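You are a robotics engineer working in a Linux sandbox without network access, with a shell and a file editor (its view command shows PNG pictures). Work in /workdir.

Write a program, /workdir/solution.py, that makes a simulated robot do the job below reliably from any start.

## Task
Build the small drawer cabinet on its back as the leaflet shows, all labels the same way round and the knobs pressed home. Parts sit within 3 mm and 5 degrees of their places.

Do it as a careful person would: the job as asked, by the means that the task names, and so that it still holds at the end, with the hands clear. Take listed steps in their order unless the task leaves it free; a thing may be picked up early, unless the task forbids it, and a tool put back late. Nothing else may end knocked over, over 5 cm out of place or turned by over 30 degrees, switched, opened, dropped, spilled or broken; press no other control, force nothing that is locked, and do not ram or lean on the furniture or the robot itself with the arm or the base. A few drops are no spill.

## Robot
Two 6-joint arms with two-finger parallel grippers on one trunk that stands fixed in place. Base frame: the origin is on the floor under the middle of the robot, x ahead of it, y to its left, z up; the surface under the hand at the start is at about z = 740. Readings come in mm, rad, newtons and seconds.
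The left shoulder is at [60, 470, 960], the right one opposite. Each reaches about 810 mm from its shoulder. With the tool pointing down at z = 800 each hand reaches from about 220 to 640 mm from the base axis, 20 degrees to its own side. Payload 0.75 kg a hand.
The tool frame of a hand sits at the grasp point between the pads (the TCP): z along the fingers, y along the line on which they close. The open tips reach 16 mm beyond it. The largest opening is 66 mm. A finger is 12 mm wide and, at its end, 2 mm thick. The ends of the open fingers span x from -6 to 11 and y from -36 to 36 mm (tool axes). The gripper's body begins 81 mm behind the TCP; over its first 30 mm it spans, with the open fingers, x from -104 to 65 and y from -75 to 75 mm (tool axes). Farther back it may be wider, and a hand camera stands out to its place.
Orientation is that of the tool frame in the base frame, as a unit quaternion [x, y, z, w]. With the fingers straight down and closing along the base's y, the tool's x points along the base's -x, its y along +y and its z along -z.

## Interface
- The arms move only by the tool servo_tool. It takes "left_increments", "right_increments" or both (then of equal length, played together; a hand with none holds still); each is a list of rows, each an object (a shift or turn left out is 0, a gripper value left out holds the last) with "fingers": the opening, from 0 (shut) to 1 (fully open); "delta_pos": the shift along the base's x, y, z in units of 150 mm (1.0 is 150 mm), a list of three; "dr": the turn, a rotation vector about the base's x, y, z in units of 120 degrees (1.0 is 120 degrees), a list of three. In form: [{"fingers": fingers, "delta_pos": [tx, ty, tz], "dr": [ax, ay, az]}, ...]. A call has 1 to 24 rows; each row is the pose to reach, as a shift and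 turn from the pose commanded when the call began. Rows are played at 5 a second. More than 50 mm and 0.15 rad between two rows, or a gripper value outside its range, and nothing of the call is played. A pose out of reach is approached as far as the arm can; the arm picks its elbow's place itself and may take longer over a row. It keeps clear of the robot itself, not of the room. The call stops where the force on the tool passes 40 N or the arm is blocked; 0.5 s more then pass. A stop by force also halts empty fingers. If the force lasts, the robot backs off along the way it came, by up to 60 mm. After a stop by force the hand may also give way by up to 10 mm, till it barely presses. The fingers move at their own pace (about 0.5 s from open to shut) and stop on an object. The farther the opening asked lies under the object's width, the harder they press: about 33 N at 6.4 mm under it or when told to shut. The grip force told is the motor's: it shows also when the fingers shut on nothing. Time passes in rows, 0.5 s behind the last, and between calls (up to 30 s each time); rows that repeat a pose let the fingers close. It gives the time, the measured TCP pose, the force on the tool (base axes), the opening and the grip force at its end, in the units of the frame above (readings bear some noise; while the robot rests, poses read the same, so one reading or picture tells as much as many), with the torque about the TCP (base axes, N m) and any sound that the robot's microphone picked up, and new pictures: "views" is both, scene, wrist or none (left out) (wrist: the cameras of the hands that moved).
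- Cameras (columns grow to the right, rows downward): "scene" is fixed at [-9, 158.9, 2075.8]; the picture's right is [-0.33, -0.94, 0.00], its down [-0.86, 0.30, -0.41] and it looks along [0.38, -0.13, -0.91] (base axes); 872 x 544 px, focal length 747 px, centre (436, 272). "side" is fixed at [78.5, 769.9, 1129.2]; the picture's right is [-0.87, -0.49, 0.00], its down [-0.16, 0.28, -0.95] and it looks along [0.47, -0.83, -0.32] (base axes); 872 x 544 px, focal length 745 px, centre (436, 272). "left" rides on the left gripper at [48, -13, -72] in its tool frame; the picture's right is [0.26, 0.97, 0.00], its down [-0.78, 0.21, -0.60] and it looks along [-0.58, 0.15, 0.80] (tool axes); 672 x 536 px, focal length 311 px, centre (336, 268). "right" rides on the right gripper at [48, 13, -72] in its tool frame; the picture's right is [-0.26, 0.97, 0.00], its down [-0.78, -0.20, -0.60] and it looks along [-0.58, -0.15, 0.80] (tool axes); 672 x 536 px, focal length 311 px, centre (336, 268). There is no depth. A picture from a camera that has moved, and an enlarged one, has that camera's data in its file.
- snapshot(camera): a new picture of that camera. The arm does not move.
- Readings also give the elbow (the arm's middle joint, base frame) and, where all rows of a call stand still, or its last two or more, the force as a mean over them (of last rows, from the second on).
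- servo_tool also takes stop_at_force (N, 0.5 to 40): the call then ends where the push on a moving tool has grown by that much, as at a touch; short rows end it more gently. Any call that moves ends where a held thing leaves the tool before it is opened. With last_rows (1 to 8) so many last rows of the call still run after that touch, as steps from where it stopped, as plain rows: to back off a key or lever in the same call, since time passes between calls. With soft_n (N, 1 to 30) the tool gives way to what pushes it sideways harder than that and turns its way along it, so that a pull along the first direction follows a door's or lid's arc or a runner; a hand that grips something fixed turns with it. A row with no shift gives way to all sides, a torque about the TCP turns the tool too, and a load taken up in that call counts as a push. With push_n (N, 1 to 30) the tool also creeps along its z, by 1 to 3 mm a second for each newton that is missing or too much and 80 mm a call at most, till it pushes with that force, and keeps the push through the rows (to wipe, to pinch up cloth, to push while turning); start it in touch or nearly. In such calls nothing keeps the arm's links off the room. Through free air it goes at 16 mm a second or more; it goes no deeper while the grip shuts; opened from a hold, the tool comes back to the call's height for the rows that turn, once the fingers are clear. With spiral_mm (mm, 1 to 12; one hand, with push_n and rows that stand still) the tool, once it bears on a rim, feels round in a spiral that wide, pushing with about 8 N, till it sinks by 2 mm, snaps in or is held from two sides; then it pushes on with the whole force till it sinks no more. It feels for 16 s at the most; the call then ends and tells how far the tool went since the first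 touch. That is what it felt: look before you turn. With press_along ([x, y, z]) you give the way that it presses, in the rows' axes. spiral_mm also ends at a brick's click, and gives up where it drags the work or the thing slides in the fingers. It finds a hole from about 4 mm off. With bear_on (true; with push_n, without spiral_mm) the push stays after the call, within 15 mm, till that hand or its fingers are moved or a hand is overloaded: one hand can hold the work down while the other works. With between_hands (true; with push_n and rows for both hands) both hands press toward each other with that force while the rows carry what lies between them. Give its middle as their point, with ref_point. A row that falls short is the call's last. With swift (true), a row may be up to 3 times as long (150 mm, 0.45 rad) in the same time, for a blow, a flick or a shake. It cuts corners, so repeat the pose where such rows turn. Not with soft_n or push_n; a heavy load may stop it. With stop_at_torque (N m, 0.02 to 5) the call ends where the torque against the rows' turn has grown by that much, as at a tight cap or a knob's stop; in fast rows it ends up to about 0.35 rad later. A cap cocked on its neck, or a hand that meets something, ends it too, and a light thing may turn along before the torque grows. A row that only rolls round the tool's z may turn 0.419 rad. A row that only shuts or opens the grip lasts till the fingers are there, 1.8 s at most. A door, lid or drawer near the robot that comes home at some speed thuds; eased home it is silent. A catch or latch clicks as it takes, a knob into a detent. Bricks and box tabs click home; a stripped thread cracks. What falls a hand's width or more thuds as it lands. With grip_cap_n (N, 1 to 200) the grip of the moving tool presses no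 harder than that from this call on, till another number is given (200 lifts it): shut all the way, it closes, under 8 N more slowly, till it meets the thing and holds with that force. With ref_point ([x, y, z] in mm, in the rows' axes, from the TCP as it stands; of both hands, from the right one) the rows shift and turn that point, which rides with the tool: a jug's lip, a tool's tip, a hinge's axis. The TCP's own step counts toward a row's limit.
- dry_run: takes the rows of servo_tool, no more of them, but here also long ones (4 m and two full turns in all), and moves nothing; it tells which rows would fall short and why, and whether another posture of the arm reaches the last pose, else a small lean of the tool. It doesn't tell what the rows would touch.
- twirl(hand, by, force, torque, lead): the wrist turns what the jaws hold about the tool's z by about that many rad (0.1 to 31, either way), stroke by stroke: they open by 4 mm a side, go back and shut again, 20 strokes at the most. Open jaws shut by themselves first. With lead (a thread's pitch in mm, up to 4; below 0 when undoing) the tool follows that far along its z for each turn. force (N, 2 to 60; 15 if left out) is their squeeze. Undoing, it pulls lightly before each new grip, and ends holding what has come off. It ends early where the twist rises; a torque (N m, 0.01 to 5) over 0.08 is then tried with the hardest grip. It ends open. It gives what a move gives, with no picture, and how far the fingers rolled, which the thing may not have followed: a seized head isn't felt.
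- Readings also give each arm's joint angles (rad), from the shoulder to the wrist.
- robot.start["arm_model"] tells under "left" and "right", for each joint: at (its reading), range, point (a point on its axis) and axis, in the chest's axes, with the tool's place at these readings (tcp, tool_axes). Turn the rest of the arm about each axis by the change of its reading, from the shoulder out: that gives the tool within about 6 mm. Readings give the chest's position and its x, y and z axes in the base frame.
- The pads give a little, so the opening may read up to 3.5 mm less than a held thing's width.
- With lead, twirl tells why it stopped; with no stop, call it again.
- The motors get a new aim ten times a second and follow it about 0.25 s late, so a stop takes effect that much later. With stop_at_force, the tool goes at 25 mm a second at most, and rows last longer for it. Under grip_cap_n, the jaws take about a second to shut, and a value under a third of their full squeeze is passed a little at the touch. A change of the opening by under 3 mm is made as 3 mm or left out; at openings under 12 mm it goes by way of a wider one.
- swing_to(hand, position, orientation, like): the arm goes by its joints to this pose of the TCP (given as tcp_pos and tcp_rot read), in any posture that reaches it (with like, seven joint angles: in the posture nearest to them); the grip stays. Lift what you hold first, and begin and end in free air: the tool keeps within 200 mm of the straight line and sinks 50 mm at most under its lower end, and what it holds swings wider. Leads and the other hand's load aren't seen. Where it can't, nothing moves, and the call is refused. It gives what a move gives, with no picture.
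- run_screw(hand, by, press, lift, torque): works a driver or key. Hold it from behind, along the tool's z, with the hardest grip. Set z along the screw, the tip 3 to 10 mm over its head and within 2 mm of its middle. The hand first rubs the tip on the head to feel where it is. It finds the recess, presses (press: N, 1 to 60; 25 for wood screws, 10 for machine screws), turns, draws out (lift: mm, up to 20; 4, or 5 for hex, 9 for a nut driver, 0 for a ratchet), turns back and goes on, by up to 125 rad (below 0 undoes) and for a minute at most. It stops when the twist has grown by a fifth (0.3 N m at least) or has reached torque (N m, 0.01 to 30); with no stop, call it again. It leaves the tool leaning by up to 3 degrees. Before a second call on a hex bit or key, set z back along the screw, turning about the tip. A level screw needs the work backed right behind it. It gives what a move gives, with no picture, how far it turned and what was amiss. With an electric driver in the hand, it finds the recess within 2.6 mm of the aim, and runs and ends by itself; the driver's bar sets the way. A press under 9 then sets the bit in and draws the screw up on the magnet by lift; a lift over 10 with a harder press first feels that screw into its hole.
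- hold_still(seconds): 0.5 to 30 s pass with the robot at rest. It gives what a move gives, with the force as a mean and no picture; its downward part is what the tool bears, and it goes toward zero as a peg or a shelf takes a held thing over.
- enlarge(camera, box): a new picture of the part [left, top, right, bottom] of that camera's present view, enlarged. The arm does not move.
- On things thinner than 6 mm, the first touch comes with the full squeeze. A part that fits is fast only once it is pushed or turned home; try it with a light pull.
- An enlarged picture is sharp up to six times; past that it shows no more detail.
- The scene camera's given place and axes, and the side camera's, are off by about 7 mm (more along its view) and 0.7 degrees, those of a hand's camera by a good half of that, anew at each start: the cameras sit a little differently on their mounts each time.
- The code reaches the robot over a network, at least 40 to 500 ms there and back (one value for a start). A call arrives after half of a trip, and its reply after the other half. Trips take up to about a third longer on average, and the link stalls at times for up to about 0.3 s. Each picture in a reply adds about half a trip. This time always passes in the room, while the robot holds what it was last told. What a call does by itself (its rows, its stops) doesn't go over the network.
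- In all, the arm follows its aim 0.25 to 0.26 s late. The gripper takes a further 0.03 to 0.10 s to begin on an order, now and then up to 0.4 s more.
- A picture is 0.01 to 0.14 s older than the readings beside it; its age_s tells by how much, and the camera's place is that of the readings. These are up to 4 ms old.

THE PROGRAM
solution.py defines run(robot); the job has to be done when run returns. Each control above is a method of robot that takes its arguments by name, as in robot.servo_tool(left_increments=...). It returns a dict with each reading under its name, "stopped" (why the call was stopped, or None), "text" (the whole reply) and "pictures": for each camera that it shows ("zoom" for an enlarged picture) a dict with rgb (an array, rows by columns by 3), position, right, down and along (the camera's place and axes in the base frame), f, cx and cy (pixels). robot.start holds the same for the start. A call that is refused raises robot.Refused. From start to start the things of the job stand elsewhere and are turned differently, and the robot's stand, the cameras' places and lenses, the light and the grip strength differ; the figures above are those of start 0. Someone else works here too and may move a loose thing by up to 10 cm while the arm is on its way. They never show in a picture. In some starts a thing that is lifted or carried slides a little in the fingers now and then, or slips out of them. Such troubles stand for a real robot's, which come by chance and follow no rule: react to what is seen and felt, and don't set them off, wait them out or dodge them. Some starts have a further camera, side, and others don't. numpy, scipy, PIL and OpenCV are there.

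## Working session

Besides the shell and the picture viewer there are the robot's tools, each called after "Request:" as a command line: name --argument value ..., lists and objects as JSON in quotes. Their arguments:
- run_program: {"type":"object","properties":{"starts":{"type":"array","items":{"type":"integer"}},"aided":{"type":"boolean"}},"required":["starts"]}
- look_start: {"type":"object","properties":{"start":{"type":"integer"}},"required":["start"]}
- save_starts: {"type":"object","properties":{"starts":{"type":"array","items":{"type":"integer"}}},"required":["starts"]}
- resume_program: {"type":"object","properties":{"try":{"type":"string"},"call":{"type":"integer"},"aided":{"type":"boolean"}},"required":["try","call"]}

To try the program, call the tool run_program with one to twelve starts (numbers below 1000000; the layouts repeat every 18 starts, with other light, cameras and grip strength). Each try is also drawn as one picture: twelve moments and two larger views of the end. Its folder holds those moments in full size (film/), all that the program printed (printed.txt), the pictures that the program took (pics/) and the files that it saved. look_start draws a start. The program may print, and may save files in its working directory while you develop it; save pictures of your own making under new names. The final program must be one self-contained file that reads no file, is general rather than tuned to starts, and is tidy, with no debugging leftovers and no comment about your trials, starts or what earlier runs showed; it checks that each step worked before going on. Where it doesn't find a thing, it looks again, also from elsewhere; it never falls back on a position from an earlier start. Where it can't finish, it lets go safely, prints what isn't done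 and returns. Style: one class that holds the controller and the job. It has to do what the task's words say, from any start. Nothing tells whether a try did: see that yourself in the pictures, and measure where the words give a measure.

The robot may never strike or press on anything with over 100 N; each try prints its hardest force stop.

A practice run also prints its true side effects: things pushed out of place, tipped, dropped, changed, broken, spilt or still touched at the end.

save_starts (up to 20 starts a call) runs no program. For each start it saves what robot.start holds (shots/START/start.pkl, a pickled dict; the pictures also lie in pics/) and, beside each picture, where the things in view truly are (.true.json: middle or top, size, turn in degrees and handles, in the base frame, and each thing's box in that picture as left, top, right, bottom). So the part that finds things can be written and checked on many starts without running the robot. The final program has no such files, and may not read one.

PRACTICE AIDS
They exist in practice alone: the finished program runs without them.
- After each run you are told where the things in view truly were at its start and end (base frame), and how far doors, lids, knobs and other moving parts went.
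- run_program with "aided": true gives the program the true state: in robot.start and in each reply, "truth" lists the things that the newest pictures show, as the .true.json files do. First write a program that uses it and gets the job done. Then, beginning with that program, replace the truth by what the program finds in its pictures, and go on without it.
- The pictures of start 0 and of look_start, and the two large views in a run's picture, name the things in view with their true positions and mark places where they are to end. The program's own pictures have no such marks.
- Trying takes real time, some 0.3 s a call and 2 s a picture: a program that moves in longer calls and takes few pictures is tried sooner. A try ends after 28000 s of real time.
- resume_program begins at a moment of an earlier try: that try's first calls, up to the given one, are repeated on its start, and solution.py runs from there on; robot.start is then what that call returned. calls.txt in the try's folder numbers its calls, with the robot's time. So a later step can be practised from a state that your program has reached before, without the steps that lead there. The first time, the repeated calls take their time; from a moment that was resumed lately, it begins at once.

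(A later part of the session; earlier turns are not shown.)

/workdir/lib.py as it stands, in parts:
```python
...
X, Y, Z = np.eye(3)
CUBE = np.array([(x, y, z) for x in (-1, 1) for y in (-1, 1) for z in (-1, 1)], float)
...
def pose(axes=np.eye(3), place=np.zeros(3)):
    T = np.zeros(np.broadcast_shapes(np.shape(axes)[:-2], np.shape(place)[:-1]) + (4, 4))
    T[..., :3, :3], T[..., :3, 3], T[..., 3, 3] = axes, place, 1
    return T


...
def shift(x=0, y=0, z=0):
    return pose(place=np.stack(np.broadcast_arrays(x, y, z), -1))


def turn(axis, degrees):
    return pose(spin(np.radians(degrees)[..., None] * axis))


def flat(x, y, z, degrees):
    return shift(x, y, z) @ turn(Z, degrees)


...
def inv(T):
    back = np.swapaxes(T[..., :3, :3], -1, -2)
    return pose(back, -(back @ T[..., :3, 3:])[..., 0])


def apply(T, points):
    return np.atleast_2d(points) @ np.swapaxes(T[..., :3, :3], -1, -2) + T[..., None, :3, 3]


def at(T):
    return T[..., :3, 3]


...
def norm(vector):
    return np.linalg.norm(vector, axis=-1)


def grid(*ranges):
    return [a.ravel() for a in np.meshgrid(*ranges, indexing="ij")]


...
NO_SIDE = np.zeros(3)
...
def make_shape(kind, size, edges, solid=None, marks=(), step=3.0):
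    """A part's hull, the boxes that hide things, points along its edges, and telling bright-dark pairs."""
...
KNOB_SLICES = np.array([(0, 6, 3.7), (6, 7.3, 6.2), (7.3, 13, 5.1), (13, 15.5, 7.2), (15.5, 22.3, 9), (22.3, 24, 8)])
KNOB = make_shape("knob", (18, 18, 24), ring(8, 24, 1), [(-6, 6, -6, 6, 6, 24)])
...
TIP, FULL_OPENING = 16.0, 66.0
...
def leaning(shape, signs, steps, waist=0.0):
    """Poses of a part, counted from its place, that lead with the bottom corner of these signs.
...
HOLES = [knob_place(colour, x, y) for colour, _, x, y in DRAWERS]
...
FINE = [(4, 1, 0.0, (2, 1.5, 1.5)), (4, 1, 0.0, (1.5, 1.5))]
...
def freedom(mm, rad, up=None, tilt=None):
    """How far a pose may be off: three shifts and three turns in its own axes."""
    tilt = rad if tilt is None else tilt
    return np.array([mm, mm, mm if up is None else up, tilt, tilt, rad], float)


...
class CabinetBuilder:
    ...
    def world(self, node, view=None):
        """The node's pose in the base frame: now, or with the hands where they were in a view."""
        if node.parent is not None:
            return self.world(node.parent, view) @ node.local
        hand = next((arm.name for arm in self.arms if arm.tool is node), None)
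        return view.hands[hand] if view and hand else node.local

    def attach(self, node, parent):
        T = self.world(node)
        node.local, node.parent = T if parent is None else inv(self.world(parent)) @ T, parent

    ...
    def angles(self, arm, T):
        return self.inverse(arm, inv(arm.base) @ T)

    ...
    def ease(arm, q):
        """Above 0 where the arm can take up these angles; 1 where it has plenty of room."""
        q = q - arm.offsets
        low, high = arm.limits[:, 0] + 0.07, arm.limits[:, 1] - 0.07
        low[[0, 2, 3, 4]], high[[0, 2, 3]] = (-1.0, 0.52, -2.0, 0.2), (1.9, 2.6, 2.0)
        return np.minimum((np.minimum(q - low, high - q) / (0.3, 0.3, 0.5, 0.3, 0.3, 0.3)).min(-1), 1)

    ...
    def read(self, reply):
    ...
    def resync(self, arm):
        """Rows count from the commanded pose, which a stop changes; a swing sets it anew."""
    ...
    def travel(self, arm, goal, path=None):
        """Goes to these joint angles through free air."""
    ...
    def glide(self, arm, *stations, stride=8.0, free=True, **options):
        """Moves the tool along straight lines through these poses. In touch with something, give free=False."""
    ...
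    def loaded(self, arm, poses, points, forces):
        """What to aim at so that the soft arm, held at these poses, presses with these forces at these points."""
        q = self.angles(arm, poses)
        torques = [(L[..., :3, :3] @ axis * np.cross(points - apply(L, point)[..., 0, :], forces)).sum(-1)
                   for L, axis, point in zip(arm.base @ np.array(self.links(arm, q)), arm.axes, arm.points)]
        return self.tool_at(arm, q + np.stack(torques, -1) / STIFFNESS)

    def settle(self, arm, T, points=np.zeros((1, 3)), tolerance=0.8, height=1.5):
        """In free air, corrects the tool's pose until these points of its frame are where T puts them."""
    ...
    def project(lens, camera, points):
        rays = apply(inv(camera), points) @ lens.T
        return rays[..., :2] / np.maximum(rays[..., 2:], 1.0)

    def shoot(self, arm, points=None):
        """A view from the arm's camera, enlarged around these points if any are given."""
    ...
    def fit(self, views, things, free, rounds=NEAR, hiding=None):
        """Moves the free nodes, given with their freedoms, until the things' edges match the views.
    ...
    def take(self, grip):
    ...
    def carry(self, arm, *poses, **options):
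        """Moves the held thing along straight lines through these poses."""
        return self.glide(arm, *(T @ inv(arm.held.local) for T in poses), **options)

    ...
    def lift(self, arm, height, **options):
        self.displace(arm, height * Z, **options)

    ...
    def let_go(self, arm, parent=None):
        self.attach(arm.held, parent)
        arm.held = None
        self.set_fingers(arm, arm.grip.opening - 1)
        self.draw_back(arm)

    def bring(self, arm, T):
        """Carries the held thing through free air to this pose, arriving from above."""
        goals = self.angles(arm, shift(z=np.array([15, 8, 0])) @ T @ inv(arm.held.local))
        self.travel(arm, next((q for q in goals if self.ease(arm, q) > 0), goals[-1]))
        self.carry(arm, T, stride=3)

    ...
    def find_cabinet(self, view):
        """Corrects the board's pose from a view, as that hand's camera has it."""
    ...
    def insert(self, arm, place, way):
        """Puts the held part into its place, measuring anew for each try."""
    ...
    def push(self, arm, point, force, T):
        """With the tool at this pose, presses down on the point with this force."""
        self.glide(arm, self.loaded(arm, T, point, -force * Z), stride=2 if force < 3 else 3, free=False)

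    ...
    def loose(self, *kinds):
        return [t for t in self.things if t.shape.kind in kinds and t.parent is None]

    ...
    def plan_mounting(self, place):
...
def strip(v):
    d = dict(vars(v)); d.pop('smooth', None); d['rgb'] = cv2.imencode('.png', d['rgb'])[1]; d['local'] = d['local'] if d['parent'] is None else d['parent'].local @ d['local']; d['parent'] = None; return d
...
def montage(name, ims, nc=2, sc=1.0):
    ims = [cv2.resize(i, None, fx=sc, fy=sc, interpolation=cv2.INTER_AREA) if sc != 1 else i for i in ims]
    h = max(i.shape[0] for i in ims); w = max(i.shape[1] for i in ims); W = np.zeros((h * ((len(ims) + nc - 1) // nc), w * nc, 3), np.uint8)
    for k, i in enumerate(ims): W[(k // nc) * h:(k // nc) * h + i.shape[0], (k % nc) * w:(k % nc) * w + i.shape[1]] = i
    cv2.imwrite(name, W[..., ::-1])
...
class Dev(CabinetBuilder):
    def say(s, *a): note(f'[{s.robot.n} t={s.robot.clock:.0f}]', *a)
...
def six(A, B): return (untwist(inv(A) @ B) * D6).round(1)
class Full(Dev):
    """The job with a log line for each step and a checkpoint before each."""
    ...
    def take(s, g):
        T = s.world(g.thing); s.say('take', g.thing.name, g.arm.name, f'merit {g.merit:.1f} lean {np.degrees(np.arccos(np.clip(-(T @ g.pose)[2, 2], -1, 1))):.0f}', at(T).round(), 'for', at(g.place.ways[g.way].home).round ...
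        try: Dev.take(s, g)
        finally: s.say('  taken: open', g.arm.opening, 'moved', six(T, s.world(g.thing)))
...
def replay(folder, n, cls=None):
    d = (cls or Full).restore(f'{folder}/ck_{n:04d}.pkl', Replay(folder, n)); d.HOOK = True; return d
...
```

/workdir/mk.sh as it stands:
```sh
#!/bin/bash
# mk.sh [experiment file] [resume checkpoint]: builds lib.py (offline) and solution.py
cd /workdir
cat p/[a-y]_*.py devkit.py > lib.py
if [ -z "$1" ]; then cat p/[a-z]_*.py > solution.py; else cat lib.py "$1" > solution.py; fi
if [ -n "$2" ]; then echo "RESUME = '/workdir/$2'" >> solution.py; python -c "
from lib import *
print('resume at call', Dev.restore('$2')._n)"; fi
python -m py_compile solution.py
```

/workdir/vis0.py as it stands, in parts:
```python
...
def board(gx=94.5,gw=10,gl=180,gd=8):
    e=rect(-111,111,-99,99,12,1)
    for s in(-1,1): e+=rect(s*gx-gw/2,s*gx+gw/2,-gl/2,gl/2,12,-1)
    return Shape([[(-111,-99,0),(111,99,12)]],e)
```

View /workdir/runs/040_start14/pics/633_zoom.png

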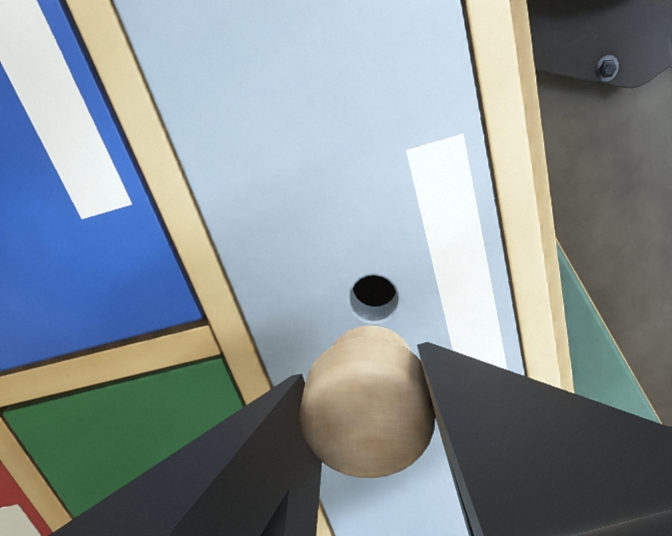

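```bash
cd /workdir && cat > x/e16.py <<'E'
def truth_knob(d, p):
    ks=[np.array(t['centre']) for t in d.robot.truth if 'knob' in t['name']]
    return min(ks,key=lambda c:norm(c-p)) if ks else None
def experiment(d):
    R=d.right; d.HOOK=True
    for n,place in enumerate(HOLES):
        plan=d.plan_mounting(place); d.take(plan); arm=plan.arm; d.lift(arm,60)
        way=place.ways[plan.way]; knob, drawer = arm.held, next(t for t in d.things if t.name == place.drawer)
        d.bring(arm, d.board.local @ way.poses[0])
        view = d.shoot(arm); d.find_cabinet(view)
        close_up = d.shoot(arm, apply(d.world(drawer), CUBE * (30, 30, 10) + 92 * Z))
        d.fit([view, close_up], [drawer], [(drawer, freedom(1.5, 0.005, 0.5, 0.002))], FINE)
        hole = pose((d.board.local @ way.home)[:3, :3], apply(d.world(drawer), 82 * Z)[0])
        for k,(off,f) in enumerate([(1.5,6),(2.5,8),(1.0,20)]):
            a=d.random.uniform(0,360)
            above=pose(place=off*apply(turn(Z,a),X)[0]+9*Z)@hole
            d.carry(arm,above,stride=2); d.settle(arm,above@inv(knob.local),at(knob.local)[None],0.6,2.5)
            t0=d.robot.clock
            r=d.read(d.robot.servo_tool(**{arm.name+'_increments':[{}]*2},push_n=f,spiral_mm=4,press_along=[0,0,-1]))
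            d.say(n,'off',off,round(a),'f',f,'dt',round(d.robot.clock-t0,1),'knob-hole',(at(d.world(knob))-at(hole)).round(1),'true',truth_knob(d,at(hole)),'hole',at(hole).round(),'F',r[arm.name+'_contact_force'],'o',arm.opening,'stopped',r['stopped'])
            if 'snap' in r['text'] or k==2: break
            r=d.read(d.robot.servo_tool(**{arm.name+'_increments':[{'delta_pos':[0,0,z/150]} for z in (8,16,24,32,32)]}))
            d.say('   lifted',(at(d.world(knob))-at(hole)).round(1),truth_knob(d,at(hole)))
            d.resync(arm)
        r=d.read(d.robot.servo_tool(**{arm.name+'_increments':[{'fingers':0.5}]*3}))
        r=d.read(d.robot.servo_tool(**{arm.name+'_increments':[{'delta_pos':[0,0,z/150]} for z in (15,30,45,60,60)]}))
        d.attach(knob,drawer); knob.local=shift(z=82); arm.held=None; arm.fingers=33
        d.resync(arm); d.say('  end',truth_knob(d,at(hole)))
E
./mk.sh x/e16.py runs/040_start14/ck_0564.pkl
```

```text
resume at call 564
```

Request:
resume_program --try "040_start14" --call 564 --aided true

```text
start 14: the program ran to its end; ended at 1861 s after 150 calls; force stops 0; side effects: none; picture: runs/041_start14/film.png
truly, at the start (base frame, mm): grooved back board middle [521.0, -64.0, 746.0], turned 84.0 degrees; housed side panel middle [499.0, 298.0, 796.0], turned -1.0 degrees; housed side panel middle [497.0, 154.0, 796.0], turned -1.0 degrees; slotted panel middle [498.0, 190.0, 792.0], turned -1.0 degrees; short upright middle [499.0, 262.0, 792.0], turned -1.0 degrees; plain panel middle [500.0, 334.0, 792.0], turned -1.0 degrees; plain panel middle [498.0, 226.0, 792.0], turned -1.0 degrees; plain panel middle [497.0, 118.0, 792.0], turned -1.0 degrees; red drawer box middle [691.0, -333.0, 763.0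], turned 134.0 degrees; yellow drawer box middle [427.0, -266.0, 796.0], turned -178.0 degrees; green drawer box middle [430.0, -351.0, 796.0], turned 2.0 degrees; blue drawer box middle [560.0, -273.0, 796.0], turned 108.0 degrees; wide drawer box middle [473.0, -437.0, 796.0], turned 15.0 degrees; wooden knob middle [334.0, -254.0, 758.0], turned 92.0 degrees; wooden knob middle [336.0, -304.0, 758.0], turned 92.0 degrees; wooden knob middle [338.0, -354.0, 758.0], turned 92.0 degrees
truly, at the end (base frame, mm): grooved back board middle [323.0, -31.0, 746.0], turned 71.0 degrees; housed side panel middle [354.0, 60.0, 792.0], turned 161.0 degrees; housed side panel middle [292.0, -121.0, 792.0], turned -19.0 degrees; slotted panel middle [349.0, -39.0, 796.0], turned -109.0 degrees; short upright middle [349.0, -39.0, 796.0], turned -18.0 degrees; plain panel middle [247.0, -5.0, 796.0], turned 71.0 degrees; plain panel middle [298.0, -22.0, 796.0], turned 71.0 degrees; plain panel middle [400.0, -57.0, 796.0], turned -109.0 degrees; red drawer box middle [391.0, -3.0, 796.0], turned -109.0 degrees; yellow drawer box middle [360.0, -92.0, 796.0], turned -109.0 degrees; green drawer box middle [339.0, 14.0, 796.0], turned -109.0 degrees; blue drawer box middle [308.0, -76.0, 796.0], turned -109.0 degrees; wide drawer box middle [272.0, -14.0, 796.0], turned -109.0 degrees; wooden knob middle [283.0, 1.0, 849.0], turned 159.0 degrees; wooden knob middle [344.0, 25.0, 852.0], turned -99.0 degrees; wooden knob middle [310.0, -70.0, 847.0], turned 164.0 degrees
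done 12 of 17; calls 714 cpu 6
```

```bash
cd /workdir; cat runs/041_start14/log.txt | cut -c1-330
```

```text
[564 t=1383] take knob right merit 2.3 lean 0 [ 329. -253.  746.] for [  0. -54.  94.]
[566 t=1387]   refit knob True 0.91 [0.1 0.3 0.  0.  0.  0. ]
[571 t=1396]   taken: open 16.4 moved [ 0.  -0.  -0.4  0.2 -0.  -0.1]
[581 t=1430] 0 off 1.5 103 f 6 dt 18.7 knob-hole [ 0.2  1.1 -2.8] true [281.   2. 847.] hole [276.   4. 836.] F [-4.1, -9.0, 10.1] o 16.4 stopped None
[582 t=1431]    lifted [-2.7 -4.4  6. ] [278.  -3. 856.]
[586 t=1454] 0 off 2.5 144 f 8 dt 18.0 knob-hole [-1.8  0.  -3.5] true [278.  -1. 850.] hole [276.   4. 836.] F [1.0, 1.3, 7.5] o 16.4 stopped None
[587 t=1455]    lifted [ -7.9 -10.8   4.3] [272. -11. 858.]
[592] STOPPED stopped in row 2 (right hand): it sank and bears again, or is held from two sides; the commanded pose is now the measured one
[592 t=1468] 0 off 1.0 359 f 20 dt 7.3 knob-hole [ 4.3  6.7 -9.7] true [284.   5. 848.] hole [276.   4. 836.] F [3.6, 8.1, 2.8] o 16.4 stopped stopped in row 2 (right hand): it sank and bears again, or is held from two sides; the commanded pose is now the measured one
[595 t=1473]   end [285.   8. 849.]
[595 t=1473] take knob right merit 2.1 lean 15 [ 331. -302.  746.] for [-47.   0.  94.]
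[598 t=1480]   refit knob True 0.77 [-1.3 -1.7  0.   0.   0.   0. ]
[602 t=1487]   taken: open 16.4 moved [-1.6 -2.3 -0.8 -0.2  0.1 -0. ]
[613 t=1526] 1 off 1.5 77 f 6 dt 18.1 knob-hole [ 0.7  1.2 -2.4] true [340.  21. 847.] hole [334.  23. 836.] F [6.2, 12.1, 7.1] o 16.4 stopped None
[614 t=1528]    lifted [  0.1 -12.2   5.3] [340.   8. 855.]
[620 t=1552] 1 off 2.5 80 f 8 dt 17.9 knob-hole [ 3.2  7.3 -0. ] true [342.  27. 852.] hole [334.  23. 836.] F [1.6, 4.4, 12.8] o 16.4 stopped None
[621 t=1554]    lifted [ 1.5 -2.1  4.3] [341.  18. 857.]
[625 t=1577] 1 off 1.0 79 f 20 dt 18.8 knob-hole [ 4.4  8.6 -0.2] true [343.  27. 854.] hole [334.  23. 836.] F [-5.0, -10.3, 11.6] o 16.4 stopped None
[628 t=1582]   end [343.  26. 852.]
[628 t=1582] take knob right merit 2.2 lean 0 [ 333. -352.  746.] for [47.  0. 94.]
[630 t=1586]   refit knob True 0.92 [-1.4 -2.1  0.   0.   0.   0. ]
[635 t=1595]   taken: open 16.4 moved [-1.7 -1.7 -0.2  0.2  0.1  0.3]
[643 t=1626] 2 off 1.5 114 f 6 dt 18.1 knob-hole [ 0.2  0.8 -0.9] true [308. -73. 852.] hole [303. -73. 836.] F [1.1, 5.8, 10.5] o 16.4 stopped None
[644 t=1628]    lifted [-2.9 -9.8 10.3] [306. -83. 863.]
[650] STOPPED stopped in row 2 (right hand): it sank and bears again, or is held from two sides; the commanded pose is now the measured one
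[650 t=1648] 2 off 2.5 161 f 8 dt 13.0 knob-hole [-1.3 -3.3 -8.2] true [307. -76. 849.] hole [303. -73. 836.] F [-3.2, -5.6, -2.0] o 16.4 stopped stopped in row 2 (right hand): it sank and bears again, or is held from two sides; the commanded pose is now the measured one
[651 t=1649]    lifted [-2.1 -4.4 14. ] [307. -77. 871.]
[656] STOPPED stopped in row 2 (right hand): it sank and bears again, or is held from two sides; the commanded pose is now the measured one
[656 t=1663] 2 off 1.0 323 f 20 dt 8.0 knob-hole [  3.8   1.7 -10.7] true [313. -70. 849.] hole [303. -73. 836.] F [3.4, 5.3, 3.7] o 16.4 stopped stopped in row 2 (right hand): it sank and bears again, or is held from two sides; the commanded pose is now the measured one
[659 t=1667]   end [310. -69. 847.]
[659 t=1667] take knob right merit 2.0 lean 15 [ 337. -453.  746.] for [-47.  54.  94.]
[661 t=1672]   refit knob True 0.63 [-3.   0.8  0.   0.   0.   0. ]
[664 t=1678]   taken: open 16.4 moved [-3.1  1.5 -0.5 -0.2 -0.1  0.1]
[672 t=1710] 3 off 1.5 82 f 6 dt 18.2 knob-hole [ 6.1 -4.3  0.6] true [344.  28. 852.] hole [384.   2. 834.] F [-8.9, -9.1, 7.9] o 16.4 stopped None
[673 t=1712]    lifted [  7.2 -10.9  10.9] [344.  28. 852.]
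[679 t=1737] 3 off 2.5 325 f 8 dt 18.1 knob-hole [ 5.6 -2.9 -1.9] true [344.  27. 852.] hole [384.   2. 834.] F [3.5, 6.1, 12.2] o 16.4 stopped None
[680 t=1738]    lifted [  4.3 -14.1   3.1] [344.  27. 852.]
[685 t=1764] 3 off 1.0 302 f 20 dt 19.4 knob-hole [ 6.7  9.8 -7.2] true [344.  25. 852.] hole [384.   2. 834.] F [4.7, 4.6, 12.6] o 13.9 stopped None
[688 t=1769]   end [344.  25. 852.]
[688 t=1769] take knob right merit 2.0 lean 15 [ 335. -403.  746.] for [47. 54. 94.]
[690 t=1774]   refit knob True 0.61 [-4.   1.1  0.   0.   0.   0. ]
[694 t=1781]   taken: open 16.4 moved [-4.2  1.4 -0.5  0.2 -0.1  0.2]
[702 t=1816] 4 off 1.5 72 f 6 dt 17.4 knob-hole [-0.3 -1.2  2.5] true [310. -70. 847.] hole [353. -91. 835.] F [-2.9, -3.8, 9.5] o 16.4 stopped None
[703 t=1818]    lifted [-1.9 -6.3 13.2] [310. -70. 847.]
[707 t=1840] 4 off 2.5 99 f 8 dt 18.3 knob-hole [ 1.1  5.3 -0.9] true [310. -70. 847.] hole [353. -91. 835.] F [-7.3, -11.0, 12.6] o 16.4 stopped None
[708 t=1842]    lifted [-2.   3.1  9.5] [310. -70. 847.]
[711] STOPPED stopped in row 2 (right hand): it sank and bears again, or is held from two sides; the commanded pose is now the measured one
[711 t=1857] 4 off 1.0 287 f 20 dt 11.4 knob-hole [-1.  15.  -8.1] true [310. -70. 847.] hole [353. -91. 835.] F [0.4, 0.8, 3.0] o 16.4 stopped stopped in row 2 (right hand): it sank and bears again, or is held from two sides; the commanded pose is now the measured one
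[714 t=1861]   end [310. -70. 847.]
```

```bash
cd /workdir && cat t/ed.py; ls runs | tail -22; grep -h -A3 "knob 0\|knob 1" runs/03[5-8]*/printed.txt | cut -c1-260 | head -12
cat > x/e17.py <<'E'
def truth_knob(d, p, name):
    ks=[np.array(t['centre']) for t in d.robot.truth if 'knob' in t['name']]
    dr=[np.array(t['centre']) for t in d.robot.truth if t['name'].startswith(name)]
    k=min(ks,key=lambda c:norm(c-p))
    return (k-dr[0]-50*Z) if norm(k-p)<40 and dr else None
PEG=Record(size=np.array([5.2,5.2,6]))
STEPS=np.array([(17,17,-1.4,-1.4,18,0,0,0),(17,17,-1.4,-1.4,4,0,0,0.7),(17,17,0,0,3.3,0.7,0.7,0.7),(6,6,0,0,3.5,0.6,0.6,0.8),(0,0,0,0,3,0.3,0.3,1),(0,0,0,0,0,0,0,1.5)])
def experiment(d):
    R=d.right; d.HOOK=True
    for n,old in enumerate(HOLES):
        homes=[w.home for w in old.ways]
        place=Record(**{**vars(old),'ways':[Record(home=h,signs=s,poses=h@leaning(PEG,s,STEPS)) for h in homes for s in ((1,1),(-1,1),(1,-1),(-1,-1))]})
        plan=d.plan_mounting(place); d.take(plan); arm=plan.arm; d.lift(arm,60)
        way=place.ways[plan.way]; knob, drawer = arm.held, next(t for t in d.things if t.name == place.drawer)
        tk=lambda: truth_knob(d,at(hole),drawer.name)
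        for k in range(4 if n<3 else 1):
            d.bring(arm, shift(z=6)@d.board.local @ way.poses[0])
            view = d.shoot(arm); d.find_cabinet(view)
            close_up = d.shoot(arm, apply(d.world(drawer), CUBE * (30, 30, 10) + 92 * Z))
            d.fit([view, close_up], [drawer], [(drawer, freedom(1.5, 0.005, 0.5, 0.002))], FINE)
            hole = pose((d.board.local @ way.home)[:3, :3], apply(d.world(drawer), 82 * Z)[0])
            off=(0,1.2,1.2,0)[k]*apply(turn(Z,d.random.uniform(0,360)),X)[0]
            poses=pose(place=off)@hole@inv(way.home)@way.poses
            corner=np.r_[2.6*np.array(way.signs),0]
            forces=STEPS[:,5:]*(*way.signs,-1)@hole[:3,:3].T
            aims=d.loaded(arm,poses@inv(knob.local),apply(poses,corner)[:,0],forces)
            T=shift(z=-5)@poses[0]; d.carry(arm,T,stride=2); d.settle(arm,T@inv(knob.local),at(knob.local)[None],0.6,2.5)
            out=[]
            for aim in aims[1:]:
                d.glide(arm,aim,stride=2,free=False); out.append(f"{(apply(inv(hole)@d.world(knob),corner)[0]-corner).round(1)}")
            d.say(n,k,'signs',way.signs,'off',(off@hole[:3,:3]).round(1),*out,'true',tk())
            T=d.world(knob); out=[]
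            for f in X,-X,Y,-Y:
                d.glide(arm,d.loaded(arm,T@inv(knob.local),at(T),hole[:3,:3]@(1.0*f-0.7*Z)),stride=3,free=False); out.append(f"{at(inv(T)@d.world(knob)).round(1)}")
            d.say('    wiggle',*out,'true',tk(),'tilt',six(hole,d.world(knob))[3:])
            d.glide(arm,T@inv(knob.local),stride=3,free=False)
            if k<3 and n<3: d.lift(arm,25,stride=2,free=False)
        d.push(arm,at(T),5,T@inv(knob.local)); d.say('    push',at(inv(hole)@d.world(knob)).round(1),tk())
        d.glide(arm,arm.tool.local,stride=3,free=False)
        d.let_go(arm,drawer); knob.local=shift(z=84); d.say('    free',tk())
        # press
        top=apply(hole,26*Z)[0]
        yaw,az,lean=grid(range(0,360,20),range(0,360,45),(0,5,10,15,20,30))
        tools=flat(*top,az)@turn(Y,lean)@turn(Z,yaw)@turn(X,180)@shift(-2.5,0,-TIP)
        qs=d.angles(arm,tools); bend=abs(d.angles(arm,d.loaded(arm,tools,top,-5*Z))-qs).sum(1)*5
        cost=np.where(d.ease(arm,qs)>0.15,lean/50+bend+0.05*abs(qs-arm.q).sum(1),np.inf)
        T=tools[cost.argmin()]; d.say('    press lean',lean[cost.argmin()],'bend',bend[cost.argmin()].round(2))
        arm.fingers=0; d.travel(arm,d.angles(arm,shift(z=25)@T))
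        d.glide(arm,shift(z=7)@T,stride=3); d.settle(arm,shift(z=7)@T,TIP*Z[None],0.8,2.5)
        d.snapped=False; out=[]
        for force in 2,8,13,18,22,26,30:
            d.push(arm,top,force,T); out.append(f"{force}:{(apply(arm.tool.local,(2.5,0,TIP))[0]-top).round(1)}{'*' if d.snapped else ''}")
            if d.snapped: break
        d.glide(arm,T,stride=5,free=False); d.lift(arm,40); arm.fingers=FULL_OPENING
        d.say('    pressed',*out,'true',tk())
E
./mk.sh x/e17.py runs/040_start14/ck_0564.pkl
```

```text
def sub(p,*pairs):
    p='/workdir/'+p; s=open(p).read()
    for a,b in zip(pairs[::2],pairs[1::2]):
        assert a in s,(p,a); s=s.replace(a,b)
    open(p,'w').write(s)
def cut(p,start,end,new):
    p='/workdir/'+p; s=open(p).read(); i=s.index(start); j=s.index(end,i) if end else len(s)
    open(p,'w').write(s[:i]+new+s[j:])
035_start3
036_start3
037_start3
038_start3
039_start0
039_start1
039_start10
039_start12
039_start13
039_start14
039_start15
039_start17
039_start2
039_start4
039_start6
039_start8
040_start0
040_start10
040_start12
040_start14
040_start8
041_start14
[536 t=1278 cpu=1] knob 0 2.3 open 16.6 0.91 [-0.1  1.9  0.6]
[541 t=1287 cpu=1]   board [ 0.1 -0.3  0.3  0.  -0.  -0. ] drawer [ 0.  -0.2  0.1 -0.  -0.  -0.1] 0.68 ring [ 1.09 -0.75 -0.  ] 0.5
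[545 t=1293 cpu=1]    0:[ 0.6 -0.4  3.2]/3 0.5:[0.9 0.3 1.2]/7 2:[1.  0.3 1. ]/10
[552 t=1302 cpu=1]    5:[1.2 0.3 0.9]/15 9:[1.5 0.2 0.8]/17 13:[1.7 0.  0.7]/19 17:[ 1.5 -0.8 -1.1]/20 21:[ 0.9 -1.1 -2.6]/23 25:[ 1.2 -1.2 -3.3]/25
resume at call 564
```

Request:
resume_program --try "040_start14" --call 564 --aided true

```text
start 14: the program ran to its end; ended at 2119 s after 342 calls; force stops 0; side effects: none; picture: runs/042_start14/film.png
truly, at the start (base frame, mm): grooved back board middle [521.0, -64.0, 746.0], turned 84.0 degrees; housed side panel middle [499.0, 298.0, 796.0], turned -1.0 degrees; housed side panel middle [497.0, 154.0, 796.0], turned -1.0 degrees; slotted panel middle [498.0, 190.0, 792.0], turned -1.0 degrees; short upright middle [499.0, 262.0, 792.0], turned -1.0 degrees; plain panel middle [500.0, 334.0, 792.0], turned -1.0 degrees; plain panel middle [498.0, 226.0, 792.0], turned -1.0 degrees; plain panel middle [497.0, 118.0, 792.0], turned -1.0 degrees; red drawer box middle [691.0, -333.0, 763.0], turned 134.0 degrees; yellow drawer box middle [427.0, -266.0, 796.0], turned -178.0 degrees; green drawer box middle [430.0, -351.0, 796.0], turned 2.0 degrees; blue drawer box middle [560.0, -273.0, 796.0], turned 108.0 degrees; wide drawer box middle [473.0, -437.0, 796.0], turned 15.0 degrees; wooden knob middle [334.0, -254.0, 758.0], turned 92.0 degrees; wooden knob middle [336.0, -304.0, 758.0], turned 92.0 degrees; wooden knob middle [338.0, -354.0, 758.0], turned 92.0 degrees
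truly, at the end (base frame, mm): grooved back board middle [333.0, -14.0, 746.0], turned 69.0 degrees; housed side panel middle [367.0, 75.0, 792.0], turned 159.0 degrees; housed side panel middle [299.0, -104.0, 792.0], turned -21.0 degrees; slotted panel middle [359.0, -23.0, 796.0], turned -111.0 degrees; short upright middle [358.0, -23.0, 796.0], turned -20.0 degrees; plain panel middle [257.0, 15.0, 796.0], turned 69.0 degrees; plain panel middle [308.0, -4.0, 796.0], turned 69.0 degrees; plain panel middle [409.0, -43.0, 796.0], turned -111.0 degrees; red drawer box middle [401.0, 11.0, 796.0], turned -111.0 degrees; yellow drawer box middle [367.0, -77.0, 796.0], turned -110.0 degrees; green drawer box middle [350.0, 30.0, 796.0], turned -111.0 degrees; blue drawer box middle [316.0, -59.0, 796.0], turned -111.0 degrees; wide drawer box middle [283.0, 6.0, 796.0], turned -111.0 degrees; wooden knob middle [283.0, 6.0, 846.0], turned 44.0 degrees; wooden knob middle [311.0, -42.0, 848.0], turned -133.0 degrees; wooden knob middle [353.0, 41.0, 848.0], turned -7.0 degrees
done 12 of 17; calls 906 cpu 9
```

```bash
cd /workdir && cat runs/042_start14/log.txt | cut -c1-260
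```

```text
[564 t=1383] take knob right merit 2.2 lean 0 [ 329. -253.  746.] for [  0. -54.  94.]
[566 t=1389]   refit knob True 0.81 [0.1 0.3 0.  0.  0.  0. ]
[571 t=1398]   taken: open 16.4 moved [ 0.1  0.6 -0.2  0.1 -0.2  0.1]
[584 t=1426] 0 0 signs (-1, -1) off [0. 0. 0.] [0.7 1.  4.6] [-0.6 -0.5  4.1] [-2.8 -2.1  4.2] [-1.6 -1.4  1.8] [-0.7 -0.8  0.2] true [0. 0. 2.]
[588 t=1435]     wiggle [1.3 0.1 0.9] [-1.7  0.7  1.2] [0.2 2.4 1.9] [-0.5 -0.2  0.5] true [-2.  0.  1.] tilt [-0.1  0.1 -0.1]
[601 t=1463] 0 1 signs (-1, -1) off [-0.9 -0.8  0. ] [-0.1 -0.2  3.7] [-0.6 -0.7  3.2] [-3.2 -2.9  4.1] [-2.4 -2.4  1.8] [-0.9 -0.1  0.1] true [-1.  0.  2.]
[605 t=1472]     wiggle [0.8 0.2 0.2] [-2.  -0.3  2.7] [-0.2  1.3  3.4] [-0.6 -1.3  2. ] true [-2.  0.  4.] tilt [ 0.4 -0.1 -0.6]
[618 t=1501] 0 2 signs (-1, -1) off [-1.1  0.5 -0. ] [-0.3  0.9  4.1] [-0.7  0.1  0.9] [-2.4 -2.   1.6] [-3.3 -2.2  2.2] [-1.5 -0.1 -0.1] true [0. 0. 2.]
[622 t=1510]     wiggle [ 1.7 -0.9  0.3] [-1.5 -0.6  0.6] [-0.3  1.6  2.3] [-0.7 -1.7  0.1] true [-1.  0.  2.] tilt [-0.4  0.2  0.4]
[634 t=1537] 0 3 signs (-1, -1) off [0. 0. 0.] [1.5 0.7 4.1] [-0.5 -0.7  1.1] [-2.  -2.8  1.6] [-1.8 -2.1  0.8] [-1.2 -0.3 -0.8] true [0. 0. 1.]
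[638 t=1545]     wiggle [1.  0.4 0.8] [-1.2 -0.3  0.7] [0.5 1.2 2.2] [-0.  -1.5  0.3] true [-1.  0.  1.] tilt [0.1 0.2 0.3]
[640 t=1550]     push [-0.4  0.7 -1. ] [0. 0. 1.]
[643 t=1556]     free [0. 0. 1.]
[643 t=1556]     press lean 0 bend 0.09
[652 t=1571]     pressed 2:[-0.3 -0.4 -0.4] 8:[-0.1 -0.6 -0.5] 13:[-0.1 -0.9 -0.7] 18:[-0.4 -1.1 -1.7]* true [0. 0. 0.]
[652 t=1571] take knob right merit 2.0 lean 15 [ 333. -352.  746.] for [-47.   0.  94.]
[655 t=1578]   refit knob True 0.7 [-1.6 -1.6  0.   0.   0.   0. ]
[659 t=1585]   taken: open 16.4 moved [-1.9 -1.8 -0.3  0.   0.1 -0.1]
[671 t=1616] 1 0 signs (1, 1) off [0. 0. 0.] [-2.7 -0.9  6.2] [-1.1  1.   6. ] [-0.5  1.4  5.4] [-0.9  1.4  5.4] [-2.3  0.7  5.1] true [ 2. -2.  6.]
[675 t=1625]     wiggle [ 1.5 -1.6  0.2] [-3.6  3.4  2.6] [-3.4  9.9  0.2] [  2.8 -10.1   1.9] true [-6.  4.  8.] tilt [-0.5  1.  -0.4]
[690 t=1657] 1 1 signs (1, 1) off [-0.1  1.2 -0. ] [-2.1  0.1  6. ] [-2.1  2.5  6.1] [-0.5  3.6  5.4] [-0.8  3.6  5.4] [-2.   3.   5.3] true [ 4. -3.  6.]
[694 t=1666]     wiggle [ 4.  -2.9  0.2] [-4.3  2.1  4.9] [-2.7 10.1 -0. ] [  2.2 -10.9   2.7] true [-4.  3.  8.] tilt [-1.5  0.7  0.2]
[707 t=1694] 1 2 signs (1, 1) off [-0.7 -1.   0. ] [-1.4 -2.   5.7] [-1.2 -1.8  5.8] [-0.5 -1.7  5. ] [-0.2 -1.5  2.3] [-0.9 -1.6  0.7] true [0. 0. 1.]
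[711 t=1703]     wiggle [ 1.2 -0.6  0.2] [-1.7 -0.3  1.3] [-0.3  1.   0.8] [-0.4 -2.4  1.5] true [-1.  0.  3.] tilt [-0.6  0.4 -0. ]
[723 t=1730] 1 3 signs (1, 1) off [0. 0. 0.] [-2.1 -1.9  4.9] [-0.7 -0.9  5.5] [0.4 0.4 5. ] [0.1 0.7 5.1] [-0.9  0.4  5. ] true [ 1. -3.  6.]
[727 t=1739]     wiggle [ 2.3 -1.8  0.2] [-2.1  2.1  2. ] [-2.5 10.2  0.9] [  3.  -10.9   2. ] true [-8.  3.  8.] tilt [-1.4  0.5  0.8]
[729 t=1744]     push [0.5 1.1 4.8] [ 1. -4.  6.]
[732 t=1750]     free [4. 9. 2.]
[732 t=1750]     press lean 0 bend 0.09
[743 t=1772]     pressed 2:[-0.4 -0.6 -2.8] 8:[ -3.4  -4.4 -16. ] 13:[ -4.1  -5.4 -20.2] 18:[ -4.   -5.4 -20.3] 22:[ -3.8  -5.4 -20.4] 26:[ -3.8  -5.5 -20.4] 30:[ -3.8  -5.4 -20.5] true [ 4. 11.  2.]
[743 t=1772] take knob right merit 2.2 lean 0 [ 331. -302.  746.] for [47.  0. 94.]
[745 t=1776]   refit knob True 0.83 [-1.  -0.6  0.   0.   0.   0. ]
[750 t=1785]   taken: open 16.4 moved [-1.1 -1.4 -1.3 -0.2 -0.  -0.1]
[761 t=1810] 2 0 signs (-1, -1) off [0. 0. 0.] [0.  1.1 3.1] [-0.2 -0.3  3.1] [-1.2 -1.7  3.1] [-1.7 -1.2  3.5] [-1.3 -1.4  3.4] true [1. 1. 6.]
[765 t=1818]     wiggle [1.5 1.5 1.3] [-1.8 -0.6  0.6] [0.9 8.5 0.8] [ -1.4 -10.1   1.4] true [10. -5.  7.] tilt [-0.8  0.1 -0.7]
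[781 t=1849] 2 1 signs (-1, -1) off [ 0.9 -0.8  0. ] [ 2.5 -0.   3.7] [ 1.3 -2.2  3.5] [-1.3 -4.9  3.9] [-0.3 -4.8  4.3] [ 0.5 -4.5  4.1] true [4. 0. 6.]
[785 t=1858]     wiggle [2.9 2.6 0.3] [-0.7  0.5  0.2] [0.8 9.7 0.6] [-1.9 -9.   1.3] true [11. -5.  7.] tilt [-1.  -0.2 -0.4]
[797 t=1884] 2 2 signs (-1, -1) off [ 0.9  0.8 -0. ] [1.5 1.2 2.6] [-0.4 -0.3  0.8] [-1.8 -1.9  1.2] [-1.2 -1.   1.5] [-1.5 -0.2 -0.3] true [0. 0. 1.]
[801 t=1892]     wiggle [1.3 0.9 0.3] [-1.2 -0.1  0.1] [-0.3  1.8  0.2] [ 0.2 -1.1  1.2] true [0. 0. 2.] tilt [-0.5  0.3  0. ]
[814 t=1920] 2 3 signs (-1, -1) off [0. 0. 0.] [1.8 1.  5.5] [-1.2 -4.   4.1] [-2.1 -5.6  4.4] [-1.3 -5.   4.8] [-0.  -5.2  4.5] true [ 4. -2.  6.]
[818 t=1929]     wiggle [3.1 2.8 3.4] [-1.9 -0.1  1.7] [ 2.  10.4  1.8] [-0.7 -9.4  2.5] true [13. -6.  8.] tilt [-0.9 -0.2 -0.8]
[820 t=1933]     push [-0.8 -4.   4.6] [ 3. -2.  6.]
[823 t=1939]     free [-6. 16.  2.]
[823 t=1939]     press lean 0 bend 0.08
[835 t=1960]     pressed 2:[-1.2 -3.1 -4.9] 8:[-2.4 -3.8 -9.9] 13:[ -3.7  -5.9 -14.8] 18:[ -5.2  -8.4 -19.5] 22:[ -5.1  -8.4 -19.6] 26:[ -5.1  -8.5 -19.7] 30:[ -5.1  -8.5 -19.7] true [-6. 16.  2.]
[835 t=1960] take knob right merit 2.0 lean 15 [ 335. -403.  746.] for [-47.  54.  94.]
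[838 t=1969]   refit knob True 0.72 [-1.7 -0.5  0.   0.   0.   0. ]
[841 t=1976]   taken: open 16.4 moved [-1.5 -1.4 -0.6  0.1  0.2 -0.1]
[855 t=2009] 3 0 signs (1, 1) off [0. 0. 0.] [-1.8 -1.3  4.2] [-0.3 -0.5  3.1] [0.6 0.6 2.8] [0.6 1.4 1.3] [-0.3  0.7  0.8] true None
[859 t=2018]     wiggle [ 1.7 -0.5  0.6] [-4.6 -0.7  5.7] [-4.2  6.9  4.7] [  0.9 -10.4   6. ] true None tilt [-0.7  0.7  0. ]
[861 t=2022]     push [-0.   1.2  0.6] None
[864 t=2029]     free None
[864 t=2029]     press lean 5 bend 0.12
[870 t=2041]     pressed 2:[ 0.3 -0.9  0.3] 8:[ 0.1 -0.9 -0.9]* true None
[870 t=2041] take knob right merit 2.0 lean 15 [ 337. -453.  746.] for [47. 54. 94.]
[872 t=2046]   refit knob True 0.65 [-3.   2.2  0.   0.   0.   0. ]
[875 t=2052]   taken: open 16.4 moved [-3.2  2.3 -0.3 -0.   0.1  0.3]
[889 t=2085] 4 0 signs (-1, 1) off [0. 0. 0.] [ 1.  -1.9  4.1] [-3.7 -0.6  2.7] [-3.8  1.   1.9] [-2.9 -0.   1.9] [-2.9 -0.7  1.4] true None
[893 t=2094]     wiggle [ 2.6 -0.5  1.1] [-0.4 -0.5  2.4] [1.3 1.5 1.8] [ 0.3 -1.4  2.8] true None tilt [-0.4 -0.2 -0. ]
[895 t=2098]     push [-2.3 -0.8  0.5] None
[898 t=2104]     free None
[898 t=2104]     press lean 0 bend 0.09
[906 t=2119]     pressed 2:[-0.5 -0.8 -0.7] 8:[-0.  -0.6 -1. ] 13:[-0.3 -0.6 -1.2] 18:[-0.7 -1.1 -1.9]* true None
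```

```bash
cd /workdir && cat > t/k2.py <<'E'
import sys; sys.path.insert(0,'/workdir')
from lib import *
import lib
exec(open('x/e17.py').read())
ims=[]
class D(Full):
    def say(s,*a): pass
    def shoot(s,arm,points=None):
        v=Full.shoot(s,arm,points)
        if arm.held and points is not None or not arm.held and points is None:
            k=arm.held or min(s.loose('knob'),key=lambda t:norm(at(t.local)-at(arm.tool.local)))
            im=v.rgb.copy(); T=s.world(k)
            for lo,hi,r in KNOB_SLICES[[0,1,4,5]]:
                for z in (lo,hi):
                    p=s.project(v.lens,s.world(v),apply(T,apply(turn(Z,np.arange(0,360,10)),r*X+z*Z)[:,0]))
                    for q in p: cv2.circle(im,tuple((q*16).astype(int)),10,(255,0,255) if z>15 else (0,255,255),-1,cv2.LINE_AA,4)
            c=s.project(v.lens,s.world(v),apply(T,12*Z))[0].astype(int); h=int(45*v.zoom*(1.3 if arm.held else 0.7))
            crop=cv2.getRectSubPix(im,(2*h,2*h),tuple(map(float,c))); crop=cv2.resize(crop,(300,300),interpolation=cv2.INTER_CUBIC)
            cv2.putText(crop,str(s.robot.n),(5,20),0,0.7,(255,255,255),2); ims.append(crop)
        return v
import shutil; shutil.copy('runs/040_start14/ck_0564.pkl','runs/042_start14/ck_0564.pkl')
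d=replay('runs/042_start14',564,D)
try: experiment(d)
except EOFError: pass
montage('v/k2.png',ims,5)
E
python t/k2.py
```

```text
(no output)
```

View /workdir/v/k2.png

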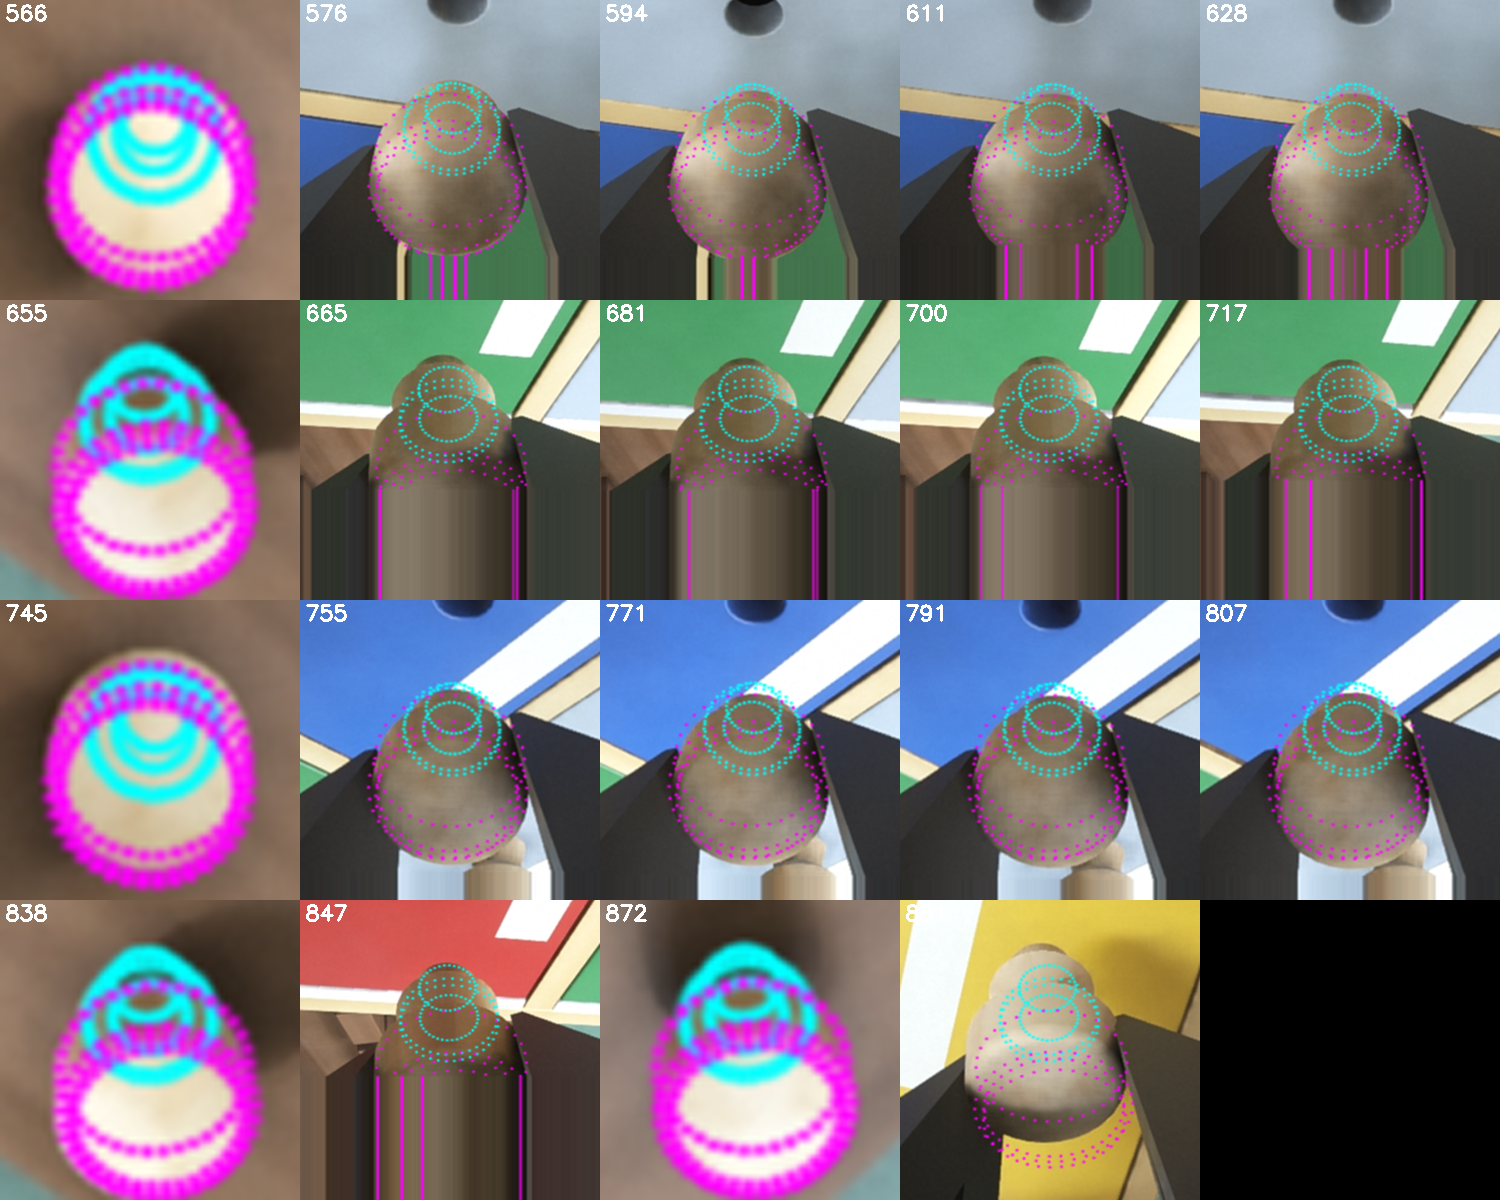

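```bash
cd /workdir && cat > t/k3.py <<'E'
import sys; sys.path.insert(0,'/workdir')
from lib import *
exec(open('x/e17.py').read())
def knob_outline(eye, rims):
    """The knob, with its outline as seen from this point of its frame for edges."""
    edges = []
    for radius, z, rounding in rims:
        ways = apply(turn(Z, np.arange(37) * 10), X)[:, 0]
        rays = radius * ways + z * Z - eye
        normals = np.cross(np.cross(Z, ways), rays) 
        normals *= np.sign((normals * ways).sum(1, keepdims=True)) / norm(normals)[:, None]
        points = radius * ways + z * Z + rounding * normals
        edges += [(a, b, NO_SIDE) for a, b in zip(points, points[1:])]
    return make_shape("knob", KNOB.size, edges, step=9)
ims=[]; views=[]
class D(Full):
    def say(s,*a): pass
    def shoot(s,arm,points=None):
        v=Full.shoot(s,arm,points)
        if arm.held and points is not None: views.append((s.robot.n,v,s.world(arm.held)))
        return v
d=replay('runs/042_start14',564,D)
try: experiment(d)
except EOFError: pass
pickle.dump([(n,strip(v)|{'arm':None},T) for n,v,T in views],open('t/kviews.pkl','wb'))
E
python t/k3.py; ls runs/042_start14/film; ls runs/005*/pics | head -40
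```

```text
00_1383s.png
01_1459s.png
02_1537s.png
03_1537s.png
04_1619s.png
05_1705s.png
06_1795s.png
07_1892s.png
08_1993s.png
09_1993s.png
10_2098s.png
11_2119s.png
000_left.json
000_left.png
000_right.json
000_right.png
000_scene.json
000_scene.png
000_side.json
000_side.png
002_left.json
002_left.png
004_zoom.json
004_zoom.png
005_zoom.json
005_zoom.png
006_left.json
006_left.png
008_zoom.json
008_zoom.png
010_left.json
010_left.png
012_zoom.json
012_zoom.png
017_right.json
017_right.png
019_zoom.json
019_zoom.png
021_right.json
021_right.png
023_zoom.json
023_zoom.png
024_scene.json
024_scene.png
```

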